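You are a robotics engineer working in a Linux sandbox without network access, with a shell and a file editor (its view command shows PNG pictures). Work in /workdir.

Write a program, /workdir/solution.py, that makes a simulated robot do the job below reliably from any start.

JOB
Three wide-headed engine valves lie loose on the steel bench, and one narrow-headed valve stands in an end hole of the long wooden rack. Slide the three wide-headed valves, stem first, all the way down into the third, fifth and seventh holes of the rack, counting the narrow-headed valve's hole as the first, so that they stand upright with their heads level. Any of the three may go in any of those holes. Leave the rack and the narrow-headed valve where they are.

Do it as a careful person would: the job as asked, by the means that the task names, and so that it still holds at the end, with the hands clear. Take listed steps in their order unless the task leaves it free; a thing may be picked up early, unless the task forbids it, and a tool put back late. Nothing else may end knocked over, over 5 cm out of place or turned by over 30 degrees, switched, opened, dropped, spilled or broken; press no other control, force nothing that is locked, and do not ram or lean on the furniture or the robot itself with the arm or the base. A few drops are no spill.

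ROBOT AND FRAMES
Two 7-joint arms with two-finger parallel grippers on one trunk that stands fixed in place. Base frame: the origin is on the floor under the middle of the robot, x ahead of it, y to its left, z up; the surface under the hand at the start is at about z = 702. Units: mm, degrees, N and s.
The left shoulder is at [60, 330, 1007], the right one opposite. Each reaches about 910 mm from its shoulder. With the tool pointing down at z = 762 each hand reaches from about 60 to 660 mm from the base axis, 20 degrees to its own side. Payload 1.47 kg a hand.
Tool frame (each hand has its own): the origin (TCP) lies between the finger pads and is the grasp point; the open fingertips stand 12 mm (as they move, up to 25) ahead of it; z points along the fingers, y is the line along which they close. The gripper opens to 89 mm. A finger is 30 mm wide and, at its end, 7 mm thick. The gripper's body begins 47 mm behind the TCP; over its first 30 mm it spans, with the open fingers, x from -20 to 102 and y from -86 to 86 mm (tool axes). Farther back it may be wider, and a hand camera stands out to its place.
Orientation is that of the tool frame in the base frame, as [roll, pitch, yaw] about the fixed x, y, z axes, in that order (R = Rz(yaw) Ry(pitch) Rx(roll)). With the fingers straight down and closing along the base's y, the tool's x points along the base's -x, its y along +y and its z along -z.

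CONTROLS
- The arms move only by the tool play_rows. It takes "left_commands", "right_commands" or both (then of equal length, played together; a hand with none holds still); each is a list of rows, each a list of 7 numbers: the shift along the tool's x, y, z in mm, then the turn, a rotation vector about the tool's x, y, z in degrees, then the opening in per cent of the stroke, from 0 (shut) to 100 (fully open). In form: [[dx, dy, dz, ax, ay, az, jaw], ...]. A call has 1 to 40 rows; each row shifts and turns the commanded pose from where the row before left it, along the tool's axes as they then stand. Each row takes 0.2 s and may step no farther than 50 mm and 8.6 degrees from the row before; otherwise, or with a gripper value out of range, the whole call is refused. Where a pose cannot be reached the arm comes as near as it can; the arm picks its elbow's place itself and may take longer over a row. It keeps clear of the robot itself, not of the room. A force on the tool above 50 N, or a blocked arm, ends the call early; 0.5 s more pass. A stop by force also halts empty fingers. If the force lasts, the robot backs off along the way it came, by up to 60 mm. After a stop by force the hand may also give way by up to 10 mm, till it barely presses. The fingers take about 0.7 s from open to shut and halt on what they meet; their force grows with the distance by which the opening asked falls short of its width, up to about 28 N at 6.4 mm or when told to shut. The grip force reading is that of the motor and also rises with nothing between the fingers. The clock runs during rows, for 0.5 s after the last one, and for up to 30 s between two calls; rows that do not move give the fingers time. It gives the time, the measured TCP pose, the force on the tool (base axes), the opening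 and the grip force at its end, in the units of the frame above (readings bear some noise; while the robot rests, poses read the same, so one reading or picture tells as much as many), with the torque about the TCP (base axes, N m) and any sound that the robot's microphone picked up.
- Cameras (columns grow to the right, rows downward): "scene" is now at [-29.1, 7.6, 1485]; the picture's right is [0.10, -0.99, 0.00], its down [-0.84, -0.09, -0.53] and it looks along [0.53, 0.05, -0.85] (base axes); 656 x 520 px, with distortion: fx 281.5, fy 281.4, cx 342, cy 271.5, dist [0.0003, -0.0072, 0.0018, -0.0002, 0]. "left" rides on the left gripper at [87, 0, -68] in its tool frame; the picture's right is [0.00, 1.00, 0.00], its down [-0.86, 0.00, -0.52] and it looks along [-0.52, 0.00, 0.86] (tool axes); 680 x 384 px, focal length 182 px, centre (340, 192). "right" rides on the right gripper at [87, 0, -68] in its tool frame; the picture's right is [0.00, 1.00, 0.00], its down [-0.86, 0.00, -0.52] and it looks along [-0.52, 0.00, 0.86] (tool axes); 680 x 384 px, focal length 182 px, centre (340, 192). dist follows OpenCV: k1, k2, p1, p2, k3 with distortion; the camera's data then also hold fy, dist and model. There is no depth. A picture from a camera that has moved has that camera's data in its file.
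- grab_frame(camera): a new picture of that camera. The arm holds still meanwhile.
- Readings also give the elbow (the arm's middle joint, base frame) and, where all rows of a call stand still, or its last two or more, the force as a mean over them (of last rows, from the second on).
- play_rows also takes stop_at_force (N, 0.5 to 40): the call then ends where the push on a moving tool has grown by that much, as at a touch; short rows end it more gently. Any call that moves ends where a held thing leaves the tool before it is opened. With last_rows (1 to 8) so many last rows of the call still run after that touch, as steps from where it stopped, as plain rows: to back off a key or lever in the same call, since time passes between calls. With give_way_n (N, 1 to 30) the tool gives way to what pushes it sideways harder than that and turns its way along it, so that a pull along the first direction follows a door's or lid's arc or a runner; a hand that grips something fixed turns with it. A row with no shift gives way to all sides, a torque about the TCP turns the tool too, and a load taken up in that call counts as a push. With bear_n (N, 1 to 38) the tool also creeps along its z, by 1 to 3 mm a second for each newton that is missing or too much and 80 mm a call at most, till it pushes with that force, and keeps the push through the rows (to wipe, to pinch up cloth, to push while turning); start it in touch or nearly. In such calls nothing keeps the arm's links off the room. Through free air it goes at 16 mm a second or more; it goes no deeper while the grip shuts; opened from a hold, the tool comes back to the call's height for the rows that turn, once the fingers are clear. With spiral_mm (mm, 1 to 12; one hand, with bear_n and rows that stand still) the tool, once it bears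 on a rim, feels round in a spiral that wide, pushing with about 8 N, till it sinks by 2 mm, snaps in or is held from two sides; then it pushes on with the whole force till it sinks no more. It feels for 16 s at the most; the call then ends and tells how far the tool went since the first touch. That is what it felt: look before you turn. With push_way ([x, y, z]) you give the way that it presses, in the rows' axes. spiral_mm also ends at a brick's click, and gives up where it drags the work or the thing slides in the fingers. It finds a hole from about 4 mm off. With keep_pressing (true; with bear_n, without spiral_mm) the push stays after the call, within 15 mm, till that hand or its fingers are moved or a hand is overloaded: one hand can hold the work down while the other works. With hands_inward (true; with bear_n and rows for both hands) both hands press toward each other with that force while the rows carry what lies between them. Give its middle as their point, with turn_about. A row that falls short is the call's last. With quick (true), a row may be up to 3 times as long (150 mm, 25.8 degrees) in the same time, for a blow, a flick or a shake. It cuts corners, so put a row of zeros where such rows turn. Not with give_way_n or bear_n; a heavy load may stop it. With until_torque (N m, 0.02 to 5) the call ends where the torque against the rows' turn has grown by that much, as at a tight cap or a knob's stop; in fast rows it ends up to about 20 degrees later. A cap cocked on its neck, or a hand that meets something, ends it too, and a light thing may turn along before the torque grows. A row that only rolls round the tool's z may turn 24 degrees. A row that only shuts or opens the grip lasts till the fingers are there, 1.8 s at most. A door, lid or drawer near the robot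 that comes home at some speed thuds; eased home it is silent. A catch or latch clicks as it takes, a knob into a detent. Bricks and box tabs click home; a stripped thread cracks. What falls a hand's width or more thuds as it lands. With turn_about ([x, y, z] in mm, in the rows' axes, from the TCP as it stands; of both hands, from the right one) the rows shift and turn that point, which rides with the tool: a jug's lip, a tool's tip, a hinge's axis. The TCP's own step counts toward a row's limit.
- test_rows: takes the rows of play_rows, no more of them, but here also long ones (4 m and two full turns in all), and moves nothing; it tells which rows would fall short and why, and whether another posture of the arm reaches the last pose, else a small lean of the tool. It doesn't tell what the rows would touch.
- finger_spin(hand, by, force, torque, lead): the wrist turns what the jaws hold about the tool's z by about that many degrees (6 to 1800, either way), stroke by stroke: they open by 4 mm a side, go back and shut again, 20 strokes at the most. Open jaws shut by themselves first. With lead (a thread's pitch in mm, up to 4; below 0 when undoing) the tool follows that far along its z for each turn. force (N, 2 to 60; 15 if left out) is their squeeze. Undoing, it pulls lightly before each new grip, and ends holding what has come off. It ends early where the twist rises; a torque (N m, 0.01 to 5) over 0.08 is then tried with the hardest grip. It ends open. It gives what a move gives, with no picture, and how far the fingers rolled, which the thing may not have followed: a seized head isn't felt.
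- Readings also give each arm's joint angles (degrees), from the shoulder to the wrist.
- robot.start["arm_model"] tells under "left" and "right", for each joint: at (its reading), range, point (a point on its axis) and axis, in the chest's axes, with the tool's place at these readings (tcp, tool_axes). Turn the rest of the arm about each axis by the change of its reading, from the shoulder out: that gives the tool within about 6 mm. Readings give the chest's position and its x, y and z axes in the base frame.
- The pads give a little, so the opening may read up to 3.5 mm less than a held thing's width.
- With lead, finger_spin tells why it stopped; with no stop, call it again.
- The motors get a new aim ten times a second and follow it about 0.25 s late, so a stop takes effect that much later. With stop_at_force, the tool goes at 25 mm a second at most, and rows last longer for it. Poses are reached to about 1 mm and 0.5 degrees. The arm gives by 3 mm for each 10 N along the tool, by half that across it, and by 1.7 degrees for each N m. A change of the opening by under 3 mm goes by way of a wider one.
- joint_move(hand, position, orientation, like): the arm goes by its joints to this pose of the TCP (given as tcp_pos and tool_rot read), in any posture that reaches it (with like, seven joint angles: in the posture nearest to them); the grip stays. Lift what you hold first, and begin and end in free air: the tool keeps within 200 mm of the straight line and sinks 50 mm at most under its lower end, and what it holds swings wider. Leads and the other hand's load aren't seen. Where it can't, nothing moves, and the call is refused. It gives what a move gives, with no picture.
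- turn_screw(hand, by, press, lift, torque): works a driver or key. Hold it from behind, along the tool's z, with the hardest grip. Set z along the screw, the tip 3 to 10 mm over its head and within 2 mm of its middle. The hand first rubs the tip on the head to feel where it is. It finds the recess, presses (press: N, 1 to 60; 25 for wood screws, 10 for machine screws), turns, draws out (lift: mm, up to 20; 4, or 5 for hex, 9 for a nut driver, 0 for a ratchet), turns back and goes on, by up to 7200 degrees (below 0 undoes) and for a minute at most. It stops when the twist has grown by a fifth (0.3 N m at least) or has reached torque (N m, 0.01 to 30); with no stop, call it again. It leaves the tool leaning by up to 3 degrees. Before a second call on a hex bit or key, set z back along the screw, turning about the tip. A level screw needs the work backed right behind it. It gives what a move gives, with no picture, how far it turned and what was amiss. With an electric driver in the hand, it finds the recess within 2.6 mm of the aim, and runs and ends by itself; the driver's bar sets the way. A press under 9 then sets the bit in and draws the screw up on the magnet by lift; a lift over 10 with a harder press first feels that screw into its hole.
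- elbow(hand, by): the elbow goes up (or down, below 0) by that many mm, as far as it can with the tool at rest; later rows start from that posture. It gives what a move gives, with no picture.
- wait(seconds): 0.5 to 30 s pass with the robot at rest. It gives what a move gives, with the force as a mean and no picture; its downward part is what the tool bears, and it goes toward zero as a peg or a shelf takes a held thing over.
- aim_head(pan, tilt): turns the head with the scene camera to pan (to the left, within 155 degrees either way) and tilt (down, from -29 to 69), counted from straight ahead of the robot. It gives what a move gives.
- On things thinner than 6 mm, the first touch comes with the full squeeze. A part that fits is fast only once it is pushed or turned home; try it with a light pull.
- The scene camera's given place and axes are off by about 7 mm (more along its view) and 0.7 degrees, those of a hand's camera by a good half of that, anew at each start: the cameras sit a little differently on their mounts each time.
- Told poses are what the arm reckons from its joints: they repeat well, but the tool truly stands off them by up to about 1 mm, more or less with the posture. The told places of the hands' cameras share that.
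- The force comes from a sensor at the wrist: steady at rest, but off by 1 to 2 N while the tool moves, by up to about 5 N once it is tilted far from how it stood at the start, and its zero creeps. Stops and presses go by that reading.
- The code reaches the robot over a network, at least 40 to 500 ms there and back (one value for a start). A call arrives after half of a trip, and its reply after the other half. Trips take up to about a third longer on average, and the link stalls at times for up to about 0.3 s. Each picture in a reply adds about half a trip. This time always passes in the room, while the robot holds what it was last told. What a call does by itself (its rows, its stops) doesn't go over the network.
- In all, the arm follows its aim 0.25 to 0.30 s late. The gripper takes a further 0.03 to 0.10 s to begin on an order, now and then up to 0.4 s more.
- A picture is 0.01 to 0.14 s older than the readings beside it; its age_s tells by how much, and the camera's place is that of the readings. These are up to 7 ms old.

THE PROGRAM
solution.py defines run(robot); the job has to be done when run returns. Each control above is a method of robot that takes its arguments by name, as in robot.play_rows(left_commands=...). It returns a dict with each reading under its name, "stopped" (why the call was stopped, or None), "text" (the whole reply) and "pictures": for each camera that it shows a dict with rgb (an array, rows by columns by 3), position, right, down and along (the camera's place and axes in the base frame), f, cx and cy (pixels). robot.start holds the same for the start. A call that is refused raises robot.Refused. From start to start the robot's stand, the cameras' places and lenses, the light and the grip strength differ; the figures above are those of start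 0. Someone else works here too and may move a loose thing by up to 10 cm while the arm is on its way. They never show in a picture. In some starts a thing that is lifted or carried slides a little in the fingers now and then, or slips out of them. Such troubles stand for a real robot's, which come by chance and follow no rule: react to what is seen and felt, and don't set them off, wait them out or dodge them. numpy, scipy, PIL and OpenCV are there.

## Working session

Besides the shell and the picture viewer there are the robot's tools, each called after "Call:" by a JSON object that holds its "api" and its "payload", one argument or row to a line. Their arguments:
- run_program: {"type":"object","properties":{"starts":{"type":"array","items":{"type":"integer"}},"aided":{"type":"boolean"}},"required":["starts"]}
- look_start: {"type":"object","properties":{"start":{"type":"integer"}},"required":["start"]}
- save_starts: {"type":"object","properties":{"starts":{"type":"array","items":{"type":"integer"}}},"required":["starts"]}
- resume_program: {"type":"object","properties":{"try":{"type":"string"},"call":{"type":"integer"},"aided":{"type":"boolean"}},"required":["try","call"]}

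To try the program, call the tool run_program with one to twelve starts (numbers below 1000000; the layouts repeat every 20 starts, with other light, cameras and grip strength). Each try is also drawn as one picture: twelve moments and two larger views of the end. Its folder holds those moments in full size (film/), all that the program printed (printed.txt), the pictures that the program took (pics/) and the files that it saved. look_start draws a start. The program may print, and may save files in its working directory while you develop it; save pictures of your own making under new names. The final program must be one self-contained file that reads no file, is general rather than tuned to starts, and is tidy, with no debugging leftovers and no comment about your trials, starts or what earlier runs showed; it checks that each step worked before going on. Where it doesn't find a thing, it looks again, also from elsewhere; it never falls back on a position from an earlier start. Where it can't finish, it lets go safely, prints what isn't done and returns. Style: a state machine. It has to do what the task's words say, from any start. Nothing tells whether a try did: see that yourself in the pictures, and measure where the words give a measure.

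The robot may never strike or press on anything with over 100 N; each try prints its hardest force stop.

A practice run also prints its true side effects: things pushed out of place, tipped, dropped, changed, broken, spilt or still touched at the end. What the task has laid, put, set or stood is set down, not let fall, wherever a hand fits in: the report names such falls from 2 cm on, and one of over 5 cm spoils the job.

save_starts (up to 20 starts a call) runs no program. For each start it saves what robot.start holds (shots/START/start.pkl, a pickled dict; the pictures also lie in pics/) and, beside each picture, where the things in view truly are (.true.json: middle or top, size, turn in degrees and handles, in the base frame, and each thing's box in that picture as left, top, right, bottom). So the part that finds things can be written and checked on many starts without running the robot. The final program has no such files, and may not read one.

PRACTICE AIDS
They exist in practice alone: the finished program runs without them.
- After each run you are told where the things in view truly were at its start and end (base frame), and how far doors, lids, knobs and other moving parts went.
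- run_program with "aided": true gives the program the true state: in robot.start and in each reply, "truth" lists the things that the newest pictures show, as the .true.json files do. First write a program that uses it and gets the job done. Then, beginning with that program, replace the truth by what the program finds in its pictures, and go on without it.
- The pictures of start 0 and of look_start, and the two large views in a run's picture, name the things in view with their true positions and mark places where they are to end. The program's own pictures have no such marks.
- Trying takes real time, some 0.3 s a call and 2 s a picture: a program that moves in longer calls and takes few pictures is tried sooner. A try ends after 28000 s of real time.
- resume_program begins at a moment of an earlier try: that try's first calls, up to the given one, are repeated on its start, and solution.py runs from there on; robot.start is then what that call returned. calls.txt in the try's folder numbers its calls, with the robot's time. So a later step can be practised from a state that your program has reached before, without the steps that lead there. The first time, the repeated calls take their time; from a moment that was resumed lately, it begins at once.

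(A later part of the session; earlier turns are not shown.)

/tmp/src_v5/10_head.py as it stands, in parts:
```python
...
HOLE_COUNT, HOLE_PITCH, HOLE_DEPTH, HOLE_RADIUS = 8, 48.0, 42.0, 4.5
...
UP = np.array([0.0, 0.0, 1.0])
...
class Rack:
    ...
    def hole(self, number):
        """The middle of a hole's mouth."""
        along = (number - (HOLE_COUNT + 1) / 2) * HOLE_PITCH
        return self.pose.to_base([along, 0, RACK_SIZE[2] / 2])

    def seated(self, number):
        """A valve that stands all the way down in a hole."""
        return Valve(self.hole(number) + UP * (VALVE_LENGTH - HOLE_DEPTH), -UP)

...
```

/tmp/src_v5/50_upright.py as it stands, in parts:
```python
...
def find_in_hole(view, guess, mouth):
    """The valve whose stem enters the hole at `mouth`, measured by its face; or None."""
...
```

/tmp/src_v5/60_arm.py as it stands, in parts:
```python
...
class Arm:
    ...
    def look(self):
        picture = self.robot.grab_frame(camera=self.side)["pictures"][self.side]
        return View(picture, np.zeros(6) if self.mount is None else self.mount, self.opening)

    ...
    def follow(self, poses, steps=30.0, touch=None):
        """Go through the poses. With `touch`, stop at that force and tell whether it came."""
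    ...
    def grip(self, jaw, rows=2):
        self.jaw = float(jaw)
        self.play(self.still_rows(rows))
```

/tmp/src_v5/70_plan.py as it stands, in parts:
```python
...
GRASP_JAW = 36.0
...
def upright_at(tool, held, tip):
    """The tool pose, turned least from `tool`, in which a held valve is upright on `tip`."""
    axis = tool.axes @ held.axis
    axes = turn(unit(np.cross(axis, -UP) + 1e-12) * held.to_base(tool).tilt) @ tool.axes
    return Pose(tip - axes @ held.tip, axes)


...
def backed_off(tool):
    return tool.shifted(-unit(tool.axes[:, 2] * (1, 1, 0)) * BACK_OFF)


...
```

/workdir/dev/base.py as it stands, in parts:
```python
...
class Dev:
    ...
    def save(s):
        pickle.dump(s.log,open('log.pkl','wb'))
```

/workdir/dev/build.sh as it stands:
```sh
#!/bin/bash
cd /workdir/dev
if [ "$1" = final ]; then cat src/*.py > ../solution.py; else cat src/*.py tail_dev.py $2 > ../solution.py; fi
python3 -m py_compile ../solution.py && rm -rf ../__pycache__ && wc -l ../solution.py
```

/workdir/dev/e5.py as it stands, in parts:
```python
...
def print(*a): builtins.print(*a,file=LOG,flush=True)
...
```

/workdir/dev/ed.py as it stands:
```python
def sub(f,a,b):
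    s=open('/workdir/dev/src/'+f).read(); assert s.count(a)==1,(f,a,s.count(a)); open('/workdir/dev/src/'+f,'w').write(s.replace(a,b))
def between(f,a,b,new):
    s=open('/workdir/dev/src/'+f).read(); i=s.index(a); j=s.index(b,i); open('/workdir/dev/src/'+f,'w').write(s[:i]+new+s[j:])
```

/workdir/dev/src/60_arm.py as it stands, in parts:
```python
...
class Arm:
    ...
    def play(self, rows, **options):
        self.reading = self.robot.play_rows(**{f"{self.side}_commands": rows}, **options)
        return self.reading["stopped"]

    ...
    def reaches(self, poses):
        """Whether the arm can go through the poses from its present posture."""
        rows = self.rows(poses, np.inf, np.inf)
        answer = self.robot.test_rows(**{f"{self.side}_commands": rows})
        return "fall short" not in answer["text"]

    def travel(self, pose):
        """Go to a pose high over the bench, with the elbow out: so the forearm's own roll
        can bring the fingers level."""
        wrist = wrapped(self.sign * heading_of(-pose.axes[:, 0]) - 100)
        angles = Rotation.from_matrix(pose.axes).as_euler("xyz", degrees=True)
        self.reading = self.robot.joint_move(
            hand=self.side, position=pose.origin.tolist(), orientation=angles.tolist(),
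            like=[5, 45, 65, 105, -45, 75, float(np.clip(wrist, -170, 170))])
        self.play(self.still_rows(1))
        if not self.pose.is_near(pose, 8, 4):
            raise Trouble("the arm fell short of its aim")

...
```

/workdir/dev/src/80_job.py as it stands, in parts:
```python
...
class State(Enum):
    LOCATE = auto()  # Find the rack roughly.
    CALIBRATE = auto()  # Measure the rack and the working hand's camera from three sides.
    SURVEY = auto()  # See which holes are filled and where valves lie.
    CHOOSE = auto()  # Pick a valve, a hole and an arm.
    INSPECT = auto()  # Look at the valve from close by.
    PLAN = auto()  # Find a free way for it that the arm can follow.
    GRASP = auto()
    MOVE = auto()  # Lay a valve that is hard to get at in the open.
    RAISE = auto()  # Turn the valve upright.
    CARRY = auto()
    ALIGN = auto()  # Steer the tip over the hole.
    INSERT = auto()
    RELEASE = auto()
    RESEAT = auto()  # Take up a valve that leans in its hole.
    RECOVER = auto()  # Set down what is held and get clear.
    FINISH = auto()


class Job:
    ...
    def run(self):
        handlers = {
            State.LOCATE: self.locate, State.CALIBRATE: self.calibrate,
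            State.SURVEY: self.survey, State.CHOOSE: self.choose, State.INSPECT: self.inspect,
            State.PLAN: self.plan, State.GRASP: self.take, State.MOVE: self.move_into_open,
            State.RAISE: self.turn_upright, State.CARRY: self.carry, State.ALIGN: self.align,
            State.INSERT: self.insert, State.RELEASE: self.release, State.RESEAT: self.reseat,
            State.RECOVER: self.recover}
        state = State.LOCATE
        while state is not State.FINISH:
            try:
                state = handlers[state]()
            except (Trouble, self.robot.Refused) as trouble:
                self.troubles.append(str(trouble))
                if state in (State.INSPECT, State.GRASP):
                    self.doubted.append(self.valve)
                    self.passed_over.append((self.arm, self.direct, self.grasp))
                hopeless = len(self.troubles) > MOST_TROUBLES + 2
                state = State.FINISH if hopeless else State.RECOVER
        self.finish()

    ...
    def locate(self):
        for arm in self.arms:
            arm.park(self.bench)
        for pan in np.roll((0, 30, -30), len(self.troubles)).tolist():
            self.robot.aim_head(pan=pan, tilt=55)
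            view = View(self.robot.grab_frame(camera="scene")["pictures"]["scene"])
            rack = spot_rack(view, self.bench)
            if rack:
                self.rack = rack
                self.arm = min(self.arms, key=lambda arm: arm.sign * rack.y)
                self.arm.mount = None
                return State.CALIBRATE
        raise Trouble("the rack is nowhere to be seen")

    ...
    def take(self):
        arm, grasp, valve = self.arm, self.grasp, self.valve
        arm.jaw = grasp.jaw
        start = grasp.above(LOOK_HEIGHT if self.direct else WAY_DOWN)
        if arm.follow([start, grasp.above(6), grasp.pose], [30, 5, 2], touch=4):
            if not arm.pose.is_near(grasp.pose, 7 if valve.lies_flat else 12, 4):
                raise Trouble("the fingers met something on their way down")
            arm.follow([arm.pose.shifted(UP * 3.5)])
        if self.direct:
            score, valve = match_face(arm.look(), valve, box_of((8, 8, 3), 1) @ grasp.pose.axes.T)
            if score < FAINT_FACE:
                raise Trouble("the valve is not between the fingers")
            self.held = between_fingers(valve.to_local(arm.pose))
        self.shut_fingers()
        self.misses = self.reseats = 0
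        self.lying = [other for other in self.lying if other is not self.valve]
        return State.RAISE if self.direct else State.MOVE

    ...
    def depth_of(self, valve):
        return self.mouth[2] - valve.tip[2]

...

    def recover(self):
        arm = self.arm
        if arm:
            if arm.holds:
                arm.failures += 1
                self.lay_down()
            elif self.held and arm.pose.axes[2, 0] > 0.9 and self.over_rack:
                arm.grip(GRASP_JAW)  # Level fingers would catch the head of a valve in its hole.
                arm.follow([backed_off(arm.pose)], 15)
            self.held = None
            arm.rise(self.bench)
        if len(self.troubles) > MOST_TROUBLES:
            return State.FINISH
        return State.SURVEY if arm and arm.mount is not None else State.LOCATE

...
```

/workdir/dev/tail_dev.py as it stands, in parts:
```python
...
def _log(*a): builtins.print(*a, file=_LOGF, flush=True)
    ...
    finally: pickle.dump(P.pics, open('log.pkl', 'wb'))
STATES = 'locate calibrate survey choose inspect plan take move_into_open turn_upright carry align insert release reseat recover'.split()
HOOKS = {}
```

Call:
{"api": "run_program", "payload": {
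  "starts": [112,113,114,115,116,117]
}}

```text
start 112: the program ran to its end; ended at 353 s after 156 calls; force stops 0; side effects: none; picture: runs/032_start112/film.png
truly, at the start (base frame, mm): inlet valve middle [404.0, 167.0, 714.0], turned -64.0 degrees; rack hole 3 top [530.0, 120.0, 710.0], turned 180.0 degrees; inlet valve middle [404.0, 47.0, 714.0], turned -64.0 degrees; rack hole 5 top [530.0, 24.0, 710.0], turned 180.0 degrees; inlet valve middle [404.0, -73.0, 714.0], turned -64.0 degrees; rack hole 7 top [530.0, -72.0, 710.0], turned 180.0 degrees; exhaust valve middle [530.0, 216.0, 775.0], turned 180.0 degrees; cam bearing cap middle [613.0, 209.0, 713.0], turned 179.0 degrees; cam bearing cap middle [618.0, 251.0, 713.0], turned -179.0 degrees; cam bearing cap middle [616.0, 293.0, 713.0], turned -178.0 degrees; cam bearing cap middle [617.0, 167.0, 713.0], turned 179.0 degrees; valve stem seal middle [584.0, 346.0, 712.0], turned 180.0 degrees; wooden valve rack middle [530.0, 48.0, 727.0], turned 180.0 degrees; cam bearing cap middle [615.0, 125.0, 713.0], turned 180.0 degrees; valve stem seal middle [615.0, 346.0, 712.0], turned 180.0 degrees; valve stem seal middle [599.0, 370.0, 712.0], turned 180.0 degrees
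truly, at the end (base frame, mm): inlet valve middle [532.0, 117.0, 775.0], turned -118.0 degrees; rack hole 3 top [531.0, 116.0, 710.0], turned -180.0 degrees; inlet valve middle [532.0, 20.0, 775.0], turned 176.0 degrees; rack hole 5 top [532.0, 20.0, 710.0], turned -180.0 degrees; inlet valve middle [535.0, -77.0, 775.0], turned 158.0 degrees; rack hole 7 top [533.0, -76.0, 710.0], turned -180.0 degrees; exhaust valve middle [531.0, 212.0, 775.0], turned -180.0 degrees; wooden valve rack middle [532.0, 44.0, 727.0], turned -180.0 degrees; cam bearing cap middle [615.0, 125.0, 713.0], turned 180.0 degrees; cam bearing cap middle [617.0, 167.0, 713.0], turned 179.0 degrees; cam bearing cap middle [613.0, 209.0, 713.0], turned 179.0 degrees; cam bearing cap middle [618.0, 251.0, 713.0], turned -179.0 degrees; wire hook middle [610.0, -525.0, 704.0], turned -155.0 degrees; cam bearing cap middle [616.0, 293.0, 713.0], turned -178.0 degrees; spring retainer middle [720.0, 192.0, 710.0], turned 180.0 degrees; cream rag middle [802.0, -121.0, 838.0], its own corners [[813.0, -70.0, 820.0], [744.0, -95.0, 843.0], [789.0, -161.0, 815.0], [851.0, -125.0, 834.0]], 53% lying open
truly, parts that move: second valve guide slides from 0 (shut) to 1 (open) mm: 0 at the start, 0 to 0 on the way, 0 at the end; third valve guide slides from 0 (shut) to 1 (open) mm: 0 at the start, 0 to 0 on the way, 0 at the end; fourth valve guide slides from 0 (shut) to 1 (open) mm: 0 at the start, 0 to 0 on the way, 0 at the end
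Done: the three wide-headed valves stand in holes 3, 5 and 7.

start 113: the program ran to its end; ended at 337 s after 165 calls; force stops 0; side effects: none; picture: runs/032_start113/film.png
truly, at the start (base frame, mm): inlet valve middle [354.0, 117.0, 714.0], turned -64.0 degrees; rack hole 3 top [480.0, 70.0, 710.0], turned 180.0 degrees; inlet valve middle [354.0, -3.0, 714.0], turned -64.0 degrees; rack hole 5 top [480.0, -26.0, 710.0], turned 180.0 degrees; inlet valve middle [354.0, -123.0, 714.0], turned -64.0 degrees; rack hole 7 top [480.0, -122.0, 710.0], turned 180.0 degrees; exhaust valve middle [480.0, 166.0, 775.0], turned 180.0 degrees; cam bearing cap middle [568.0, 201.0, 713.0], turned -179.0 degrees; cam bearing cap middle [563.0, 159.0, 713.0], turned 179.0 degrees; cam bearing cap middle [566.0, 243.0, 713.0], turned -178.0 degrees; cam bearing cap middle [567.0, 117.0, 713.0], turned 179.0 degrees; valve stem seal middle [534.0, 296.0, 712.0], turned 180.0 degrees; valve stem seal middle [565.0, 296.0, 712.0], turned 180.0 degrees; cam bearing cap middle [565.0, 75.0, 713.0], turned 180.0 degrees; valve stem seal middle [596.0, 296.0, 712.0], turned 180.0 degrees; valve stem seal middle [549.0, 320.0, 712.0], turned 180.0 degrees
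truly, at the end (base frame, mm): inlet valve middle [481.0, 70.0, 775.0], turned 175.0 degrees; rack hole 3 top [480.0, 70.0, 710.0], turned 180.0 degrees; inlet valve middle [479.0, -27.0, 775.0], turned 0.0 degrees; inlet valve middle [480.0, -122.0, 775.0], turned 53.0 degrees; rack hole 7 top [480.0, -122.0, 710.0], turned 180.0 degrees; exhaust valve middle [480.0, 166.0, 775.0], turned 180.0 degrees; wooden valve rack middle [480.0, -2.0, 727.0], turned 180.0 degrees; cam bearing cap middle [565.0, 75.0, 713.0], turned 180.0 degrees; wire brush middle [530.0, 525.0, 722.0], turned -90.0 degrees; cam bearing cap middle [567.0, 117.0, 713.0], turned 179.0 degrees; valve stem seal middle [534.0, 344.0, 712.0], turned 180.0 degrees; cam bearing cap middle [563.0, 159.0, 713.0], turned 179.0 degrees; valve stem seal middle [549.0, 320.0, 712.0], turned 180.0 degrees; valve stem seal middle [565.0, 344.0, 712.0], turned 180.0 degrees; valve stem seal middle [534.0, 296.0, 712.0], turned 180.0 degrees; seal tray middle [565.0, 320.0, 709.0], turned 180.0 degrees
truly, parts that move: fifth valve guide slides from 0 (shut) to 1 (open) mm: 0 at the start, 0 to 0 on the way, 0 at the end; fourth valve guide slides from 0 (shut) to 1 (open) mm: 0 at the start, 0 to 0 on the way, 0 at the end; seventh valve guide slides from 0 (shut) to 1 (open) mm: 0 at the start, 0 to 0 on the way, 0 at the end; second valve guide slides from 0 (shut) to 1 (open) mm: 0 at the start, 0 to 0 on the way, 0 at the end; third valve guide slides from 0 (shut) to 1 (open) mm: 0 at the start, 0 to 0 on the way, 0 at the end
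Done: the three wide-headed valves stand in holes 3, 5 and 7.

start 114: the program ran to its end; ended at 262 s after 115 calls; force stops 0; side effects: none; picture: runs/032_start114/film.png
truly, at the start (base frame, mm): inlet valve middle [354.0, 117.0, 714.0], turned -64.0 degrees; rack hole 3 top [480.0, 70.0, 710.0], turned 180.0 degrees; inlet valve middle [354.0, -3.0, 714.0], turned -64.0 degrees; rack hole 5 top [480.0, -26.0, 710.0], turned 180.0 degrees; inlet valve middle [354.0, -123.0, 714.0], turned -64.0 degrees; rack hole 7 top [480.0, -122.0, 710.0], turned 180.0 degrees; exhaust valve middle [480.0, 166.0, 775.0], turned 180.0 degrees; cam bearing cap middle [566.0, 243.0, 713.0], turned -178.0 degrees; cam bearing cap middle [568.0, 201.0, 713.0], turned -179.0 degrees; cam bearing cap middle [563.0, 159.0, 713.0], turned 179.0 degrees; valve stem seal middle [534.0, 296.0, 712.0], turned 180.0 degrees; valve stem seal middle [565.0, 296.0, 712.0], turned 180.0 degrees; valve stem seal middle [596.0, 296.0, 712.0], turned 180.0 degrees; valve stem seal middle [549.0, 320.0, 712.0], turned 180.0 degrees; cam bearing cap middle [567.0, 117.0, 713.0], turned 179.0 degrees; valve stem seal middle [581.0, 320.0, 712.0], turned 180.0 degrees
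truly, at the end (base frame, mm): inlet valve middle [481.0, 71.0, 775.0], turned 173.0 degrees; rack hole 3 top [480.0, 70.0, 710.0], turned 180.0 degrees; inlet valve middle [480.0, -27.0, 775.0], turned 144.0 degrees; rack hole 5 top [480.0, -26.0, 710.0], turned 180.0 degrees; inlet valve middle [480.0, -122.0, 775.0], turned 148.0 degrees; rack hole 7 top [480.0, -122.0, 710.0], turned 180.0 degrees; exhaust valve middle [480.0, 166.0, 775.0], turned 180.0 degrees; wooden valve rack middle [480.0, -2.0, 727.0], turned 180.0 degrees; cam bearing cap middle [565.0, 75.0, 713.0], turned 180.0 degrees; cam bearing cap middle [567.0, 117.0, 713.0], turned 179.0 degrees; cam bearing cap middle [563.0, 159.0, 713.0], turned 179.0 degrees; cam bearing cap middle [568.0, 201.0, 713.0], turned -179.0 degrees; wire hook middle [560.0, -575.0, 704.0], turned -155.0 degrees; cam bearing cap middle [566.0, 243.0, 713.0], turned -178.0 degrees; spring retainer middle [670.0, 142.0, 710.0], turned 180.0 degrees; cream rag middle [752.0, -171.0, 838.0], its own corners [[763.0, -120.0, 820.0], [694.0, -145.0, 843.0], [739.0, -211.0, 815.0], [801.0, -175.0, 834.0]], 53% lying open
truly, parts that move: fifth valve guide slides from 0 (shut) to 1 (open) mm: 0 at the start, 0 to 0 on the way, 0 at the end; sixth valve guide slides from 0 (shut) to 1 (open) mm: 0 at the start, 0 to 0 on the way, 0 at the end; fourth valve guide slides from 0 (shut) to 1 (open) mm: 0 at the start, 0 to 0 on the way, 0 at the end; seventh valve guide slides from 0 (shut) to 1 (open) mm: 0 at the start, 0 to 0 on the way, 0 at the end; third valve guide slides from 0 (shut) to 1 (open) mm: 0 at the start, 0 to 0 on the way, 0 at the end; second valve guide slides from 0 (shut) to 1 (open) mm: 0 at the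 start, 0 to 0 on the way, 0 at the end
Done: the three wide-headed valves stand in holes 3, 5 and 7.

start 115: the program ran to its end; ended at 259 s after 116 calls; force stops 0; side effects: none; picture: runs/032_start115/film.png
truly, at the start (base frame, mm): inlet valve middle [354.0, 117.0, 714.0], turned -64.0 degrees; rack hole 3 top [480.0, 70.0, 710.0], turned 180.0 degrees; inlet valve middle [354.0, -3.0, 714.0], turned -64.0 degrees; rack hole 5 top [480.0, -26.0, 710.0], turned 180.0 degrees; inlet valve middle [354.0, -123.0, 714.0], turned -64.0 degrees; rack hole 7 top [480.0, -122.0, 710.0], turned 180.0 degrees; exhaust valve middle [480.0, 166.0, 775.0], turned 180.0 degrees; wooden valve rack middle [480.0, -2.0, 727.0], turned 180.0 degrees; cream rag middle [752.0, -171.0, 838.0], its own corners [[763.0, -120.0, 820.0], [694.0, -145.0, 843.0], [739.0, -211.0, 815.0], [801.0, -175.0, 834.0]], 53% lying open; cam bearing cap middle [563.0, 159.0, 713.0], turned 179.0 degrees; cam bearing cap middle [567.0, 117.0, 713.0], turned 179.0 degrees; cam bearing cap middle [568.0, 201.0, 713.0], turned -179.0 degrees; cam bearing cap middle [565.0, 75.0, 713.0], turned 180.0 degrees; cam bearing cap middle [566.0, 243.0, 713.0], turned -178.0 degrees; second valve guide middle [782.0, -219.0, 839.0], slid to 0.0 (shut 0.0, open 1.0); valve stem seal middle [534.0, 296.0, 712.0], turned 180.0 degrees
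truly, at the end (base frame, mm): inlet valve middle [480.0, 70.0, 775.0], turned 179.0 degrees; rack hole 3 top [480.0, 70.0, 710.0], turned 180.0 degrees; inlet valve middle [481.0, -28.0, 775.0], turned 146.0 degrees; inlet valve middle [478.0, -124.0, 775.0], turned 148.0 degrees; rack hole 7 top [480.0, -122.0, 710.0], turned 180.0 degrees; exhaust valve middle [480.0, 166.0, 775.0], turned 180.0 degrees; wooden valve rack middle [480.0, -2.0, 727.0], turned 180.0 degrees; wire brush middle [530.0, 525.0, 722.0], turned -90.0 degrees; cam bearing cap middle [565.0, 75.0, 713.0], turned 180.0 degrees; cam bearing cap middle [567.0, 117.0, 713.0], turned 179.0 degrees; valve stem seal middle [534.0, 344.0, 712.0], turned 180.0 degrees; cam bearing cap middle [563.0, 159.0, 713.0], turned 179.0 degrees; valve stem seal middle [549.0, 320.0, 712.0], turned 180.0 degrees; valve stem seal middle [565.0, 344.0, 712.0], turned 180.0 degrees; valve stem seal middle [534.0, 296.0, 712.0], turned 180.0 degrees; seal tray middle [565.0, 320.0, 709.0], turned 180.0 degrees
truly, parts that move: second valve guide slides from 0 (shut) to 1 (open) mm: 0 at the start, 0 to 0 on the way, 0 at the end; third valve guide slides from 0 (shut) to 1 (open) mm: 0 at the start, 0 to 0 on the way, 0 at the end; fourth valve guide slides from 0 (shut) to 1 (open) mm: 0 at the start, 0 to 0 on the way, 0 at the end
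Done: the three wide-headed valves stand in holes 3, 5 and 7.

start 116: the program ran to its end; ended at 233 s after 113 calls; force stops 0; side effects: none; picture: runs/032_start116/film.png
truly, at the start (base frame, mm): inlet valve middle [354.0, 117.0, 714.0], turned -64.0 degrees; rack hole 3 top [480.0, 70.0, 710.0], turned 180.0 degrees; inlet valve middle [354.0, -3.0, 714.0], turned -64.0 degrees; rack hole 5 top [480.0, -26.0, 710.0], turned 180.0 degrees; inlet valve middle [354.0, -123.0, 714.0], turned -64.0 degrees; rack hole 7 top [480.0, -122.0, 710.0], turned 180.0 degrees; exhaust valve middle [480.0, 166.0, 775.0], turned 180.0 degrees; cam bearing cap middle [568.0, 201.0, 713.0], turned -179.0 degrees; cam bearing cap middle [566.0, 243.0, 713.0], turned -178.0 degrees; cam bearing cap middle [563.0, 159.0, 713.0], turned 179.0 degrees; valve stem seal middle [534.0, 296.0, 712.0], turned 180.0 degrees; valve stem seal middle [565.0, 296.0, 712.0], turned 180.0 degrees; valve stem seal middle [596.0, 296.0, 712.0], turned 180.0 degrees; cam bearing cap middle [567.0, 117.0, 713.0], turned 179.0 degrees; valve stem seal middle [549.0, 320.0, 712.0], turned 180.0 degrees; valve stem seal middle [581.0, 320.0, 712.0], turned 180.0 degrees
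truly, at the end (base frame, mm): inlet valve middle [481.0, 70.0, 775.0], turned 178.0 degrees; rack hole 3 top [480.0, 70.0, 710.0], turned 180.0 degrees; inlet valve middle [479.0, -28.0, 775.0], turned 148.0 degrees; rack hole 5 top [480.0, -26.0, 710.0], turned 180.0 degrees; inlet valve middle [481.0, -123.0, 775.0], turned 147.0 degrees; rack hole 7 top [480.0, -122.0, 710.0], turned 180.0 degrees; exhaust valve middle [480.0, 166.0, 775.0], turned 180.0 degrees; wooden valve rack middle [480.0, -2.0, 727.0], turned 180.0 degrees; wire brush middle [530.0, 525.0, 722.0], turned -90.0 degrees; cam bearing cap middle [565.0, 75.0, 713.0], turned 180.0 degrees; cam bearing cap middle [567.0, 117.0, 713.0], turned 179.0 degrees; valve stem seal middle [534.0, 344.0, 712.0], turned 180.0 degrees; cam bearing cap middle [563.0, 159.0, 713.0], turned 179.0 degrees; valve stem seal middle [549.0, 320.0, 712.0], turned 180.0 degrees; valve stem seal middle [565.0, 344.0, 712.0], turned 180.0 degrees; valve stem seal middle [534.0, 296.0, 712.0], turned 180.0 degrees
truly, parts that move: second valve guide slides from 0 (shut) to 1 (open) mm: 0 at the start, 0 to 0 on the way, 0 at the end; third valve guide slides from 0 (shut) to 1 (open) mm: 0 at the start, 0 to 0 on the way, 0 at the end; fourth valve guide slides from 0 (shut) to 1 (open) mm: 0 at the start, 0 to 0 on the way, 0 at the end; fifth valve guide slides from 0 (shut) to 1 (open) mm: 0 at the start, 0 to 0 on the way, 0 at the end
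Done: the three wide-headed valves stand in holes 3, 5 and 7.

start 117: the program ran to its end; ended at 288 s after 139 calls; force stops 0; side effects: none; picture: runs/032_start117/film.png
truly, at the start (base frame, mm): inlet valve middle [354.0, 117.0, 714.0], turned -64.0 degrees; rack hole 3 top [480.0, 70.0, 710.0], turned 180.0 degrees; inlet valve middle [354.0, -3.0, 714.0], turned -64.0 degrees; rack hole 5 top [480.0, -26.0, 710.0], turned 180.0 degrees; inlet valve middle [354.0, -123.0, 714.0], turned -64.0 degrees; rack hole 7 top [480.0, -122.0, 710.0], turned 180.0 degrees; exhaust valve middle [480.0, 166.0, 775.0], turned 180.0 degrees; cam bearing cap middle [568.0, 201.0, 713.0], turned -179.0 degrees; cam bearing cap middle [563.0, 159.0, 713.0], turned 179.0 degrees; spring retainer middle [668.0, 187.0, 710.0], turned 180.0 degrees; cam bearing cap middle [566.0, 243.0, 713.0], turned -178.0 degrees; cam bearing cap middle [567.0, 117.0, 713.0], turned 179.0 degrees; spring retainer middle [670.0, 142.0, 710.0], turned 180.0 degrees; spring retainer middle [669.0, 239.0, 710.0], turned 180.0 degrees; spring retainer middle [709.0, 190.0, 710.0], turned 180.0 degrees; valve stem seal middle [596.0, 296.0, 712.0], turned 180.0 degrees
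truly, at the end (base frame, mm): inlet valve middle [480.0, 71.0, 775.0], turned 179.0 degrees; rack hole 3 top [480.0, 70.0, 710.0], turned 180.0 degrees; inlet valve middle [481.0, -26.0, 775.0], turned 179.0 degrees; rack hole 5 top [480.0, -26.0, 710.0], turned 180.0 degrees; inlet valve middle [481.0, -123.0, 775.0], turned 148.0 degrees; rack hole 7 top [480.0, -122.0, 710.0], turned 180.0 degrees; exhaust valve middle [480.0, 166.0, 775.0], turned 180.0 degrees; wooden valve rack middle [480.0, -2.0, 727.0], turned 180.0 degrees; wire brush middle [530.0, 525.0, 722.0], turned -90.0 degrees; cam bearing cap middle [565.0, 75.0, 713.0], turned 180.0 degrees; cam bearing cap middle [567.0, 117.0, 713.0], turned 179.0 degrees; valve stem seal middle [534.0, 344.0, 712.0], turned 180.0 degrees; cam bearing cap middle [563.0, 159.0, 713.0], turned 179.0 degrees; valve stem seal middle [549.0, 320.0, 712.0], turned 180.0 degrees; valve stem seal middle [565.0, 344.0, 712.0], turned 180.0 degrees; valve stem seal middle [534.0, 296.0, 712.0], turned 180.0 degrees
truly, parts that move: seventh valve guide slides from 0 (shut) to 1 (open) mm: 0 at the start, 0 to 0 on the way, 0 at the end; fourth valve guide slides from 0 (shut) to 1 (open) mm: 0 at the start, 0 to 0 on the way, 0 at the end; second valve guide slides from 0 (shut) to 1 (open) mm: 0 at the start, 0 to 0 on the way, 0 at the end; third valve guide slides from 0 (shut) to 1 (open) mm: 0 at the start, 0 to 0 on the way, 0 at the end; sixth valve guide slides from 0 (shut) to 1 (open) mm: 0 at the start, 0 to 0 on the way, 0 at the end
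Done: the three wide-headed valves stand in holes 3, 5 and 7.
```

```bash
cd /workdir; ls runs/032_start112 runs/032_start112/film; ls runs/032_start112/pics | wc -l; cat runs/032_start112/calls.txt | awk '{print $1,$2,$4}' | tr '\n' ';' | sed 's/play_rows/P/g;s/grab_frame/G/g;s/joint_move/J/g;s/test_rows/T/g'
```

```text
runs/032_start112:
calls.txt
film
film.png
pics
printed.txt
solution.py

runs/032_start112/film:
00_0s.png
01_14s.png
02_36s.png
03_57s.png
04_80s.png
05_103s.png
06_143s.png
07_175s.png
08_214s.png
09_261s.png
10_316s.png
11_353s.png
86
1 4.9 J;2 5.9 P;3 11.6 J;4 12.5 P;5 13.6 aim_head;6 13.8 G;7 15.2 P;8 17.5 J;9 18.4 P;10 18.5 G;11 21.3 J;12 22.2 P;13 22.4 G;14 25.3 J;15 26.2 P;16 26.4 G;17 28.0 J;18 28.9 P;19 29.1 G;20 35.9 P;21 40.2 J;22 41.1 P;23 41.2 T;24 48.9 P;25 49.0 G;26 52.5 T;27 57.5 P;28 57.6 G;29 59.2 P;30 61.4 P;31 63.7 P;32 67.4 J;33 68.3 P;34 68.5 G;35 74.8 P;36 78.9 J;37 79.9 P;38 80.0 T;39 87.7 P;40 87.8 G;41 91.8 T;42 96.7 P;43 96.8 G;44 98.5 P;45 100.7 P;46 103.0 P;47 106.4 J;48 107.3 P;49 107.5 G;50 113.5 P;51 117.4 J;52 118.3 P;53 118.4 T;54 126.1 P;55 126.2 G;56 129.1 T;57 134.0 P;58 134.2 G;59 135.8 P;60 142.5 P;61 142.7 G;62 145.9 P;63 146.1 G;64 147.6 P;65 147.7 G;66 154.2 P;67 155.3 P;68 155.4 G;69 157.7 P;70 159.4 P;71 159.6 G;72 161.7 P;73 163.6 P;74 166.7 J;75 167.6 P;76 167.8 G;77 175.1 P;78 179.5 J;79 180.4 P;80 180.6 T;81 188.2 P;82 188.4 G;83 191.0 T;84 195.9 P;85 196.1 G;86 197.7 P;87 200.1 P;88 202.4 P;89 206.1 J;90 207.0 P;91 207.1 G;92 214.2 P;93 218.2 J;94 219.1 P;95 219.3 T;96 226.9 P;97 227.1 G;98 232.2 T;99 237.1 P;100 237.3 G;101 238.9 P;102 245.8 P;103 246.0 G;104 249.2 P;105 249.4 G;106 250.9 P;107 251.0 G;108 257.3 P;109 258.4 P;110 258.6 G;111 260.9 P;112 262.6 P;113 262.8 G;114 264.9 P;115 266.8 P;116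 269.7 J;117 270.6 P;118 270.7 G;119 281.4 J;120 282.3 P;121 283.4 P;122 285.8 J;123 286.7 P;124 286.9 G;125 290.1 J;126 291.1 P;127 291.2 G;128 293.6 J;129 294.5 P;130 294.6 G;131 295.9 J;132 296.8 P;133 297.0 G;134 303.6 P;135 307.3 J;136 308.2 P;137 308.4 T;138 316.0 P;139 316.2 G;140 319.2 T;141 324.1 P;142 324.2 G;143 325.8 P;144 333.1 P;145 333.3 G;146 336.6 P;147 336.7 G;148 338.2 P;149 338.4 G;150 342.7 P;151 344.3 P;152 346.2 P;153 348.1 P;154 351.5 J;155 352.4 P;156 352.5 G;
```

View /workdir/runs/032_start112/film.png

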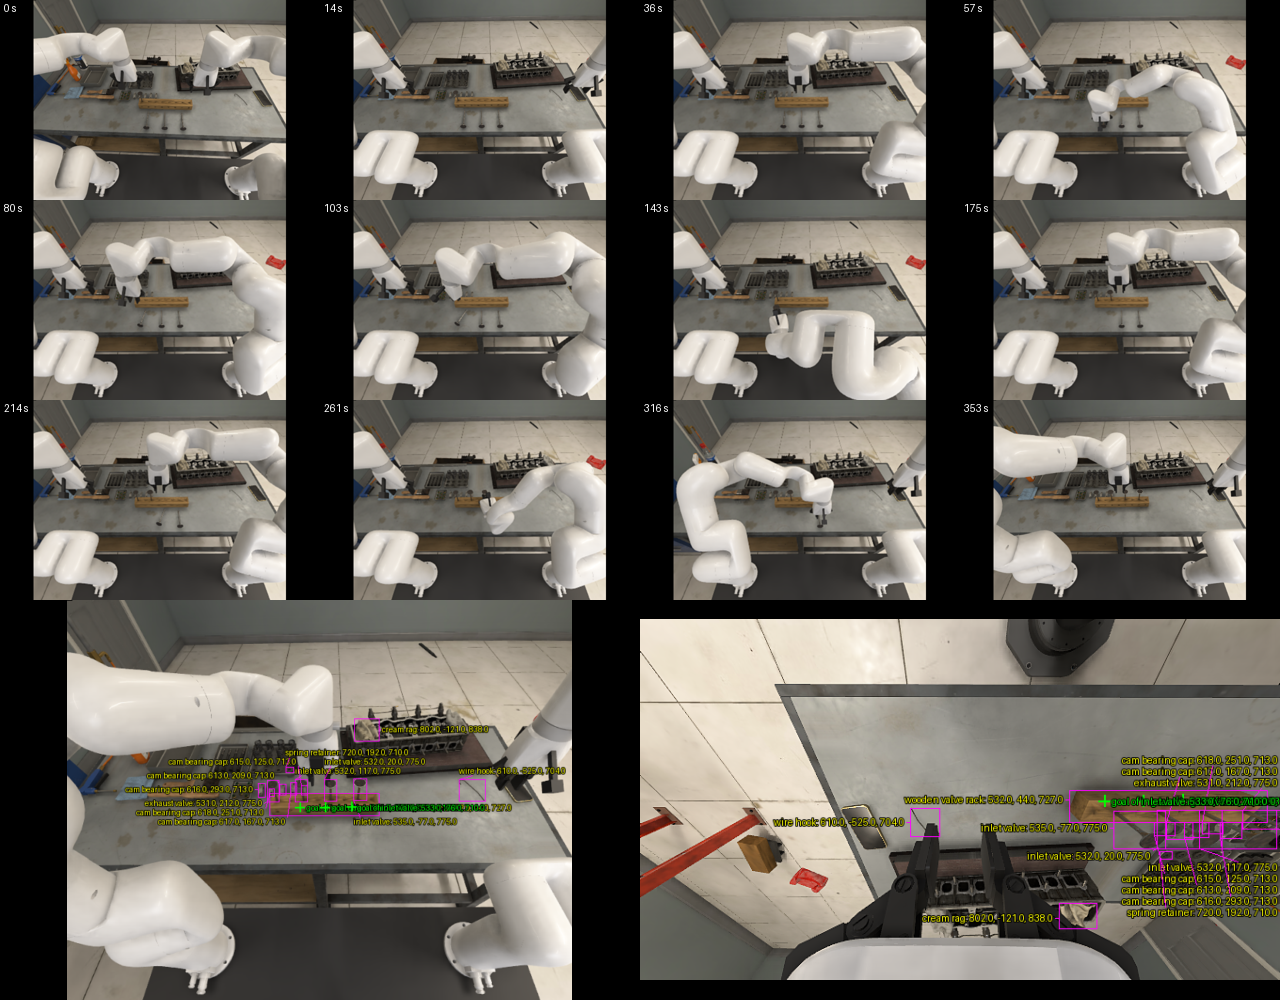

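```bash
cd /workdir/dev; cp ../solution.py /tmp/final_v6.py; cp -r src /tmp/src_v6; cat > x_probe.py <<'E'

def run(robot):
    s = robot.start
    _log({k: v for k, v in s.items() if k not in ('pictures', 'arm_model', 'truth', 'text')})
    _log(s.get('text'))
    for cam in ('left', 'scene'):
        r = robot.grab_frame(camera=cam)
        _log([(t['name'], t.get('centre'), t.get('tilt')) for t in r.get('truth', []) if 'valve' in t['name'] and 'seal' not in t['name'] and 'guide' not in t['name']])
E
./build.sh dev x_probe.py
```

```text
1740 ../solution.py
```

Call:
{"api": "resume_program", "payload": {
  "try": "032_start112",
  "call": 150,
  "aided": true
}}

```text
start 112: the program ran to its end; ended at 343 s after 2 calls; force stops 0; side effects: valve is still touched; picture: runs/033_start112/film.png
truly, at the start (base frame, mm): inlet valve middle [404.0, 167.0, 714.0], turned -64.0 degrees; rack hole 3 top [530.0, 120.0, 710.0], turned 180.0 degrees; inlet valve middle [404.0, 47.0, 714.0], turned -64.0 degrees; rack hole 5 top [530.0, 24.0, 710.0], turned 180.0 degrees; inlet valve middle [404.0, -73.0, 714.0], turned -64.0 degrees; rack hole 7 top [530.0, -72.0, 710.0], turned 180.0 degrees; exhaust valve middle [530.0, 216.0, 775.0], turned 180.0 degrees; cam bearing cap middle [613.0, 209.0, 713.0], turned 179.0 degrees; cam bearing cap middle [618.0, 251.0, 713.0], turned -179.0 degrees; cam bearing cap middle [616.0, 293.0, 713.0], turned -178.0 degrees; cam bearing cap middle [617.0, 167.0, 713.0], turned 179.0 degrees; valve stem seal middle [584.0, 346.0, 712.0], turned 180.0 degrees; wooden valve rack middle [530.0, 48.0, 727.0], turned 180.0 degrees; cam bearing cap middle [615.0, 125.0, 713.0], turned 180.0 degrees; valve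 stem seal middle [615.0, 346.0, 712.0], turned 180.0 degrees; valve stem seal middle [599.0, 370.0, 712.0], turned 180.0 degrees
truly, at the end (base frame, mm): inlet valve middle [532.0, 120.0, 775.0], turned -118.0 degrees; inlet valve middle [531.0, 24.0, 775.0], turned 176.0 degrees; rack hole 5 top [531.0, 24.0, 710.0], turned -180.0 degrees; inlet valve middle [538.0, -79.0, 789.0], turned 159.0 degrees; rack hole 7 top [532.0, -72.0, 710.0], turned -180.0 degrees; wooden valve rack middle [531.0, 48.0, 727.0], turned -180.0 degrees; cam bearing cap middle [615.0, 125.0, 713.0], turned 180.0 degrees; cam bearing cap middle [617.0, 167.0, 713.0], turned 179.0 degrees; exhaust valve middle [530.0, 216.0, 775.0], turned -180.0 degrees; cream rag middle [802.0, -121.0, 838.0], its own corners [[813.0, -70.0, 820.0], [744.0, -95.0, 843.0], [789.0, -161.0, 815.0], [851.0, -125.0, 834.0]], 53% lying open; cam bearing cap middle [613.0, 209.0, 713.0], turned 179.0 degrees; spring retainer middle [720.0, 192.0, 710.0], turned 180.0 degrees; cam bearing cap middle [618.0, 251.0, 713.0], turned -179.0 degrees; spring retainer middle [760.0, 191.0, 710.0], turned 180.0 degrees; fourth valve guide middle [843.0, -266.0, 839.0], slid to 0.0 (shut 0.0, open 1.0); spring retainer middle [719.0, 237.0, 710.0], turned 180.0 degrees
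truly, parts that move: second valve guide slides from 0 (shut) to 1 (open) mm: 0 at the start, 0 to 0 on the way, 0 at the end; third valve guide slides from 0 (shut) to 1 (open) mm: 0 at the start, 0 to 0 on the way, 0 at the end; fourth valve guide slides from 0 (shut) to 1 (open) mm: 0 at the start, 0 to 0 on the way, 0 at the end
```

```bash
cd /workdir; cp /tmp/final_v6.py solution.py; cat runs/033_start112/log.txt | cut -c1-1200; ls runs/033_start112/pics; python3 - <<'E'
from PIL import Image
import glob
f=sorted(glob.glob('/workdir/runs/033_start112/pics/*left.png'))[-1]
g=sorted(glob.glob('/workdir/runs/032_start112/pics/*left.png'))[-2]
ims=[Image.open(x).crop((190,0,490,384)).resize((600,768),Image.LANCZOS) for x in (g,f)]
o=Image.new('RGB',(1200,768)); [o.paste(i,(600*k,0)) for k,i in enumerate(ims)]; o.save('/tmp/o.png'); print(g,f)
E
```

```text
{'stopped': "stopped in row 18 (left hand): the force on the tool changed by as much as was asked; the commanded pose now lies on the row's line, as far along as the tool got", 'clock': 342.7, 'left_tcp_pos': [518.4, -68.1, 829.9], 'left_tool_rot': [177.3, -83.9, -12.4], 'left_ft_force': [1.1, 0.3, -2.3], 'left_moment': [-0.09, -0.21, 0.2], 'left_opening': 0.0, 'left_finger_force': 22.5, 'left_joint angles': [24.4, 37.2, 29.2, 128.3, -145.7, 78.3, 155.9], 'left_elbow': [243.8, 217.9, 1212.8], 'right_tcp_pos': [400.2, -429.8, 1001.6], 'right_tool_rot': [-179.9, -0.2, 180.0], 'right_ft_force': [0.5, 0.2, -0.2], 'right_moment': [-0.01, 0.07, 0.01], 'right_opening': 32.4, 'right_finger_force': 0.0, 'right_joint angles': [-86.4, 93.9, 132.3, 125.9, -65.3, 125.9, -133.9], 'right_elbow': [117.0, -622.1, 1021.9], "left joints allow a turn about the tool's z of": [360.0, -50.0], 'chest position': [0.3, -0.0, 1007.0], 'chest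 axes': [[1.0, 0.0, 0.0], [0.0, 1.0, 0.0], [0.0, 0.0, 1.0]], 'head pan, tilt': [0.0, 55.0], 'stopped in row 18 (left hand)': "the force on the tool changed by as much as was asked; the commanded pose now lies on the row's line, as far along as the tool got"}
clock: 342.7
left_tcp_pos: [518.4, -68.1, 829.9]
left_tool_rot: [177.3, -83.9, -12.4]
left_ft_force: [1.1, 0.3, -2.3]
left_moment: [-0.09, -0.21, 0.2]
left_opening: 0.0
left_finger_force: 22.5
left_joint angles: [24.4, 37.2, 29.2, 128.3, -145.7, 78.3, 155.9]
left_elbow: [243.8, 217.9, 1212.8]
right_tcp_pos: [400.2, -429.8, 1001.6]
right_tool_rot: [-179.9, -0.2, 180.0]
right_ft_force: [0.5, 0.2, -0.2]
right_moment: [-0.01, 0.07, 0.01]
right_opening: 32.4
right_finger_force: 0.0
right_joint angles: [-86.4, 93.9, 132.3, 125.9, -65.3, 125.9, -133.9]
right_elbow: [117.0, -622.1, 1021.9]
left joints allow a turn about the tool's z of: [360.0, -50.0]
chest position: [0.3, -0.0, 1007.0]
chest axes: [[1.0, 0.0, 0.0], [0.0, 1.0, 0.0], [0.0, 0.0, 1.0]]
head pan, tilt: [0.0, 55.0]
stopped in row 18 (left hand): the force on the tool changed by as much as was asked; the commanded pose now lies on the row's line, as far along as the tool got
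[('inlet valve', [532.0, 120.0, 775.0], 0), ('inlet valve', [531.0, 24.0, 775.0], 0), ('inlet valve', [538.0, -79.0, 789.0], 11), ('wooden valve rack', [531.0, 48.0, 727.0], 0), ('exhaust valve', [531.0, 215.0, 776.0], 0)]
[('inlet valve', [532.0, 120.0, 775.0], 0), ('inlet valve', [531.0, 24.0, 775.0], 0), ('inlet valve', [538.0, -79.0, 789.0], 11), ('wooden valve rack', [531.0, 48.0, 727.0], 0), ('exhaust valve', [530.0, 216.0, 775.0], 0)]
183_left.json
183_left.png
184_scene.json
184_scene.png
/workdir/runs/032_start112/pics/180_left.png /workdir/runs/033_start112/pics/183_left.png
```

View /tmp/o.png

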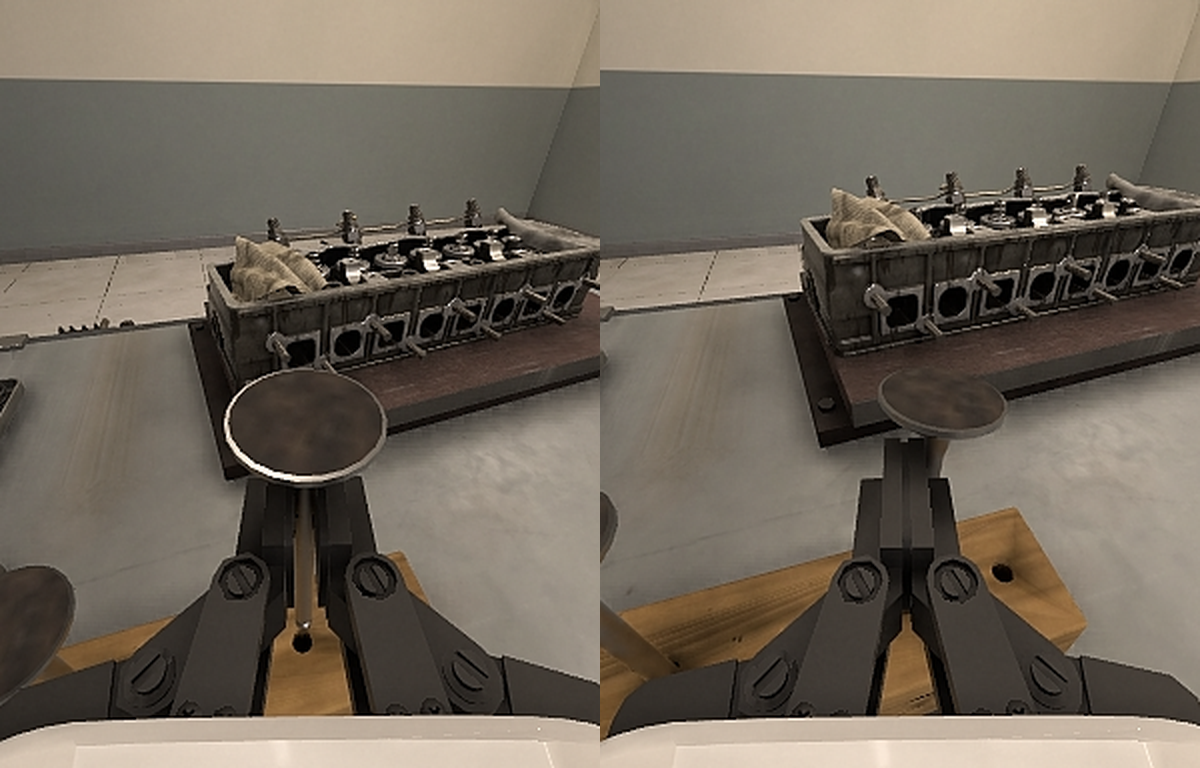

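```bash
cd /workdir/dev; cat > /tmp/e.py <<'E'
exec(open('/workdir/dev/ed.py').read())
f='80_job.py'
sub(f,'''    RECOVER = auto()  # Set down what is held and get clear.
''','''    REGAIN = auto()  # Put the fingers back round a valve that has slipped into its hole.
    RECOVER = auto()  # Set down what is held and get clear.
''')
sub(f,'''            State.RECOVER: self.recover}''','''            State.REGAIN: self.regain, State.RECOVER: self.recover}''')
sub(f,'''        self.misses = self.reseats = 0
        self.lying = [other''','''        self.misses = self.reseats = 0
        self.mouth = None
        self.lying = [other''')
sub(f,'''    def recover(self):
''','''    def regain(self):
        arm, held, self.held = self.arm, self.held, None
        valve = find_in_hole(arm.look(), self.rack.seated(self.number), self.mouth)
        if valve is None or self.depth_of(valve) < HOLE_DEPTH - 10:
            return State.RECOVER
        self.held = held
        seat = upright_at(arm.pose, held, self.mouth - UP * HOLE_DEPTH)
        arm.grip(GRASP_JAW)
        arm.follow([backed_off(seat), seat], 5, touch=4)
        return State.RELEASE

    def recover(self):
''')
sub(f,'''                arm.grip(GRASP_JAW)  # Level fingers would catch the head of a valve in its hole.
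                arm.follow([backed_off(arm.pose)], 15)
''','''                arm.follow([backed_off(arm.pose)], 15)  # Rising fingers would catch a head.
                if self.mouth is not None and arm.jaw == 0:
                    return State.REGAIN
''')
E
python3 /tmp/e.py; sed -i 's/release reseat recover/release reseat regain recover/' tail_dev.py; ./build.sh dev; cp /tmp/final_v6.py /workdir/dev/final_v6.py
```

```text
1746 ../solution.py
```

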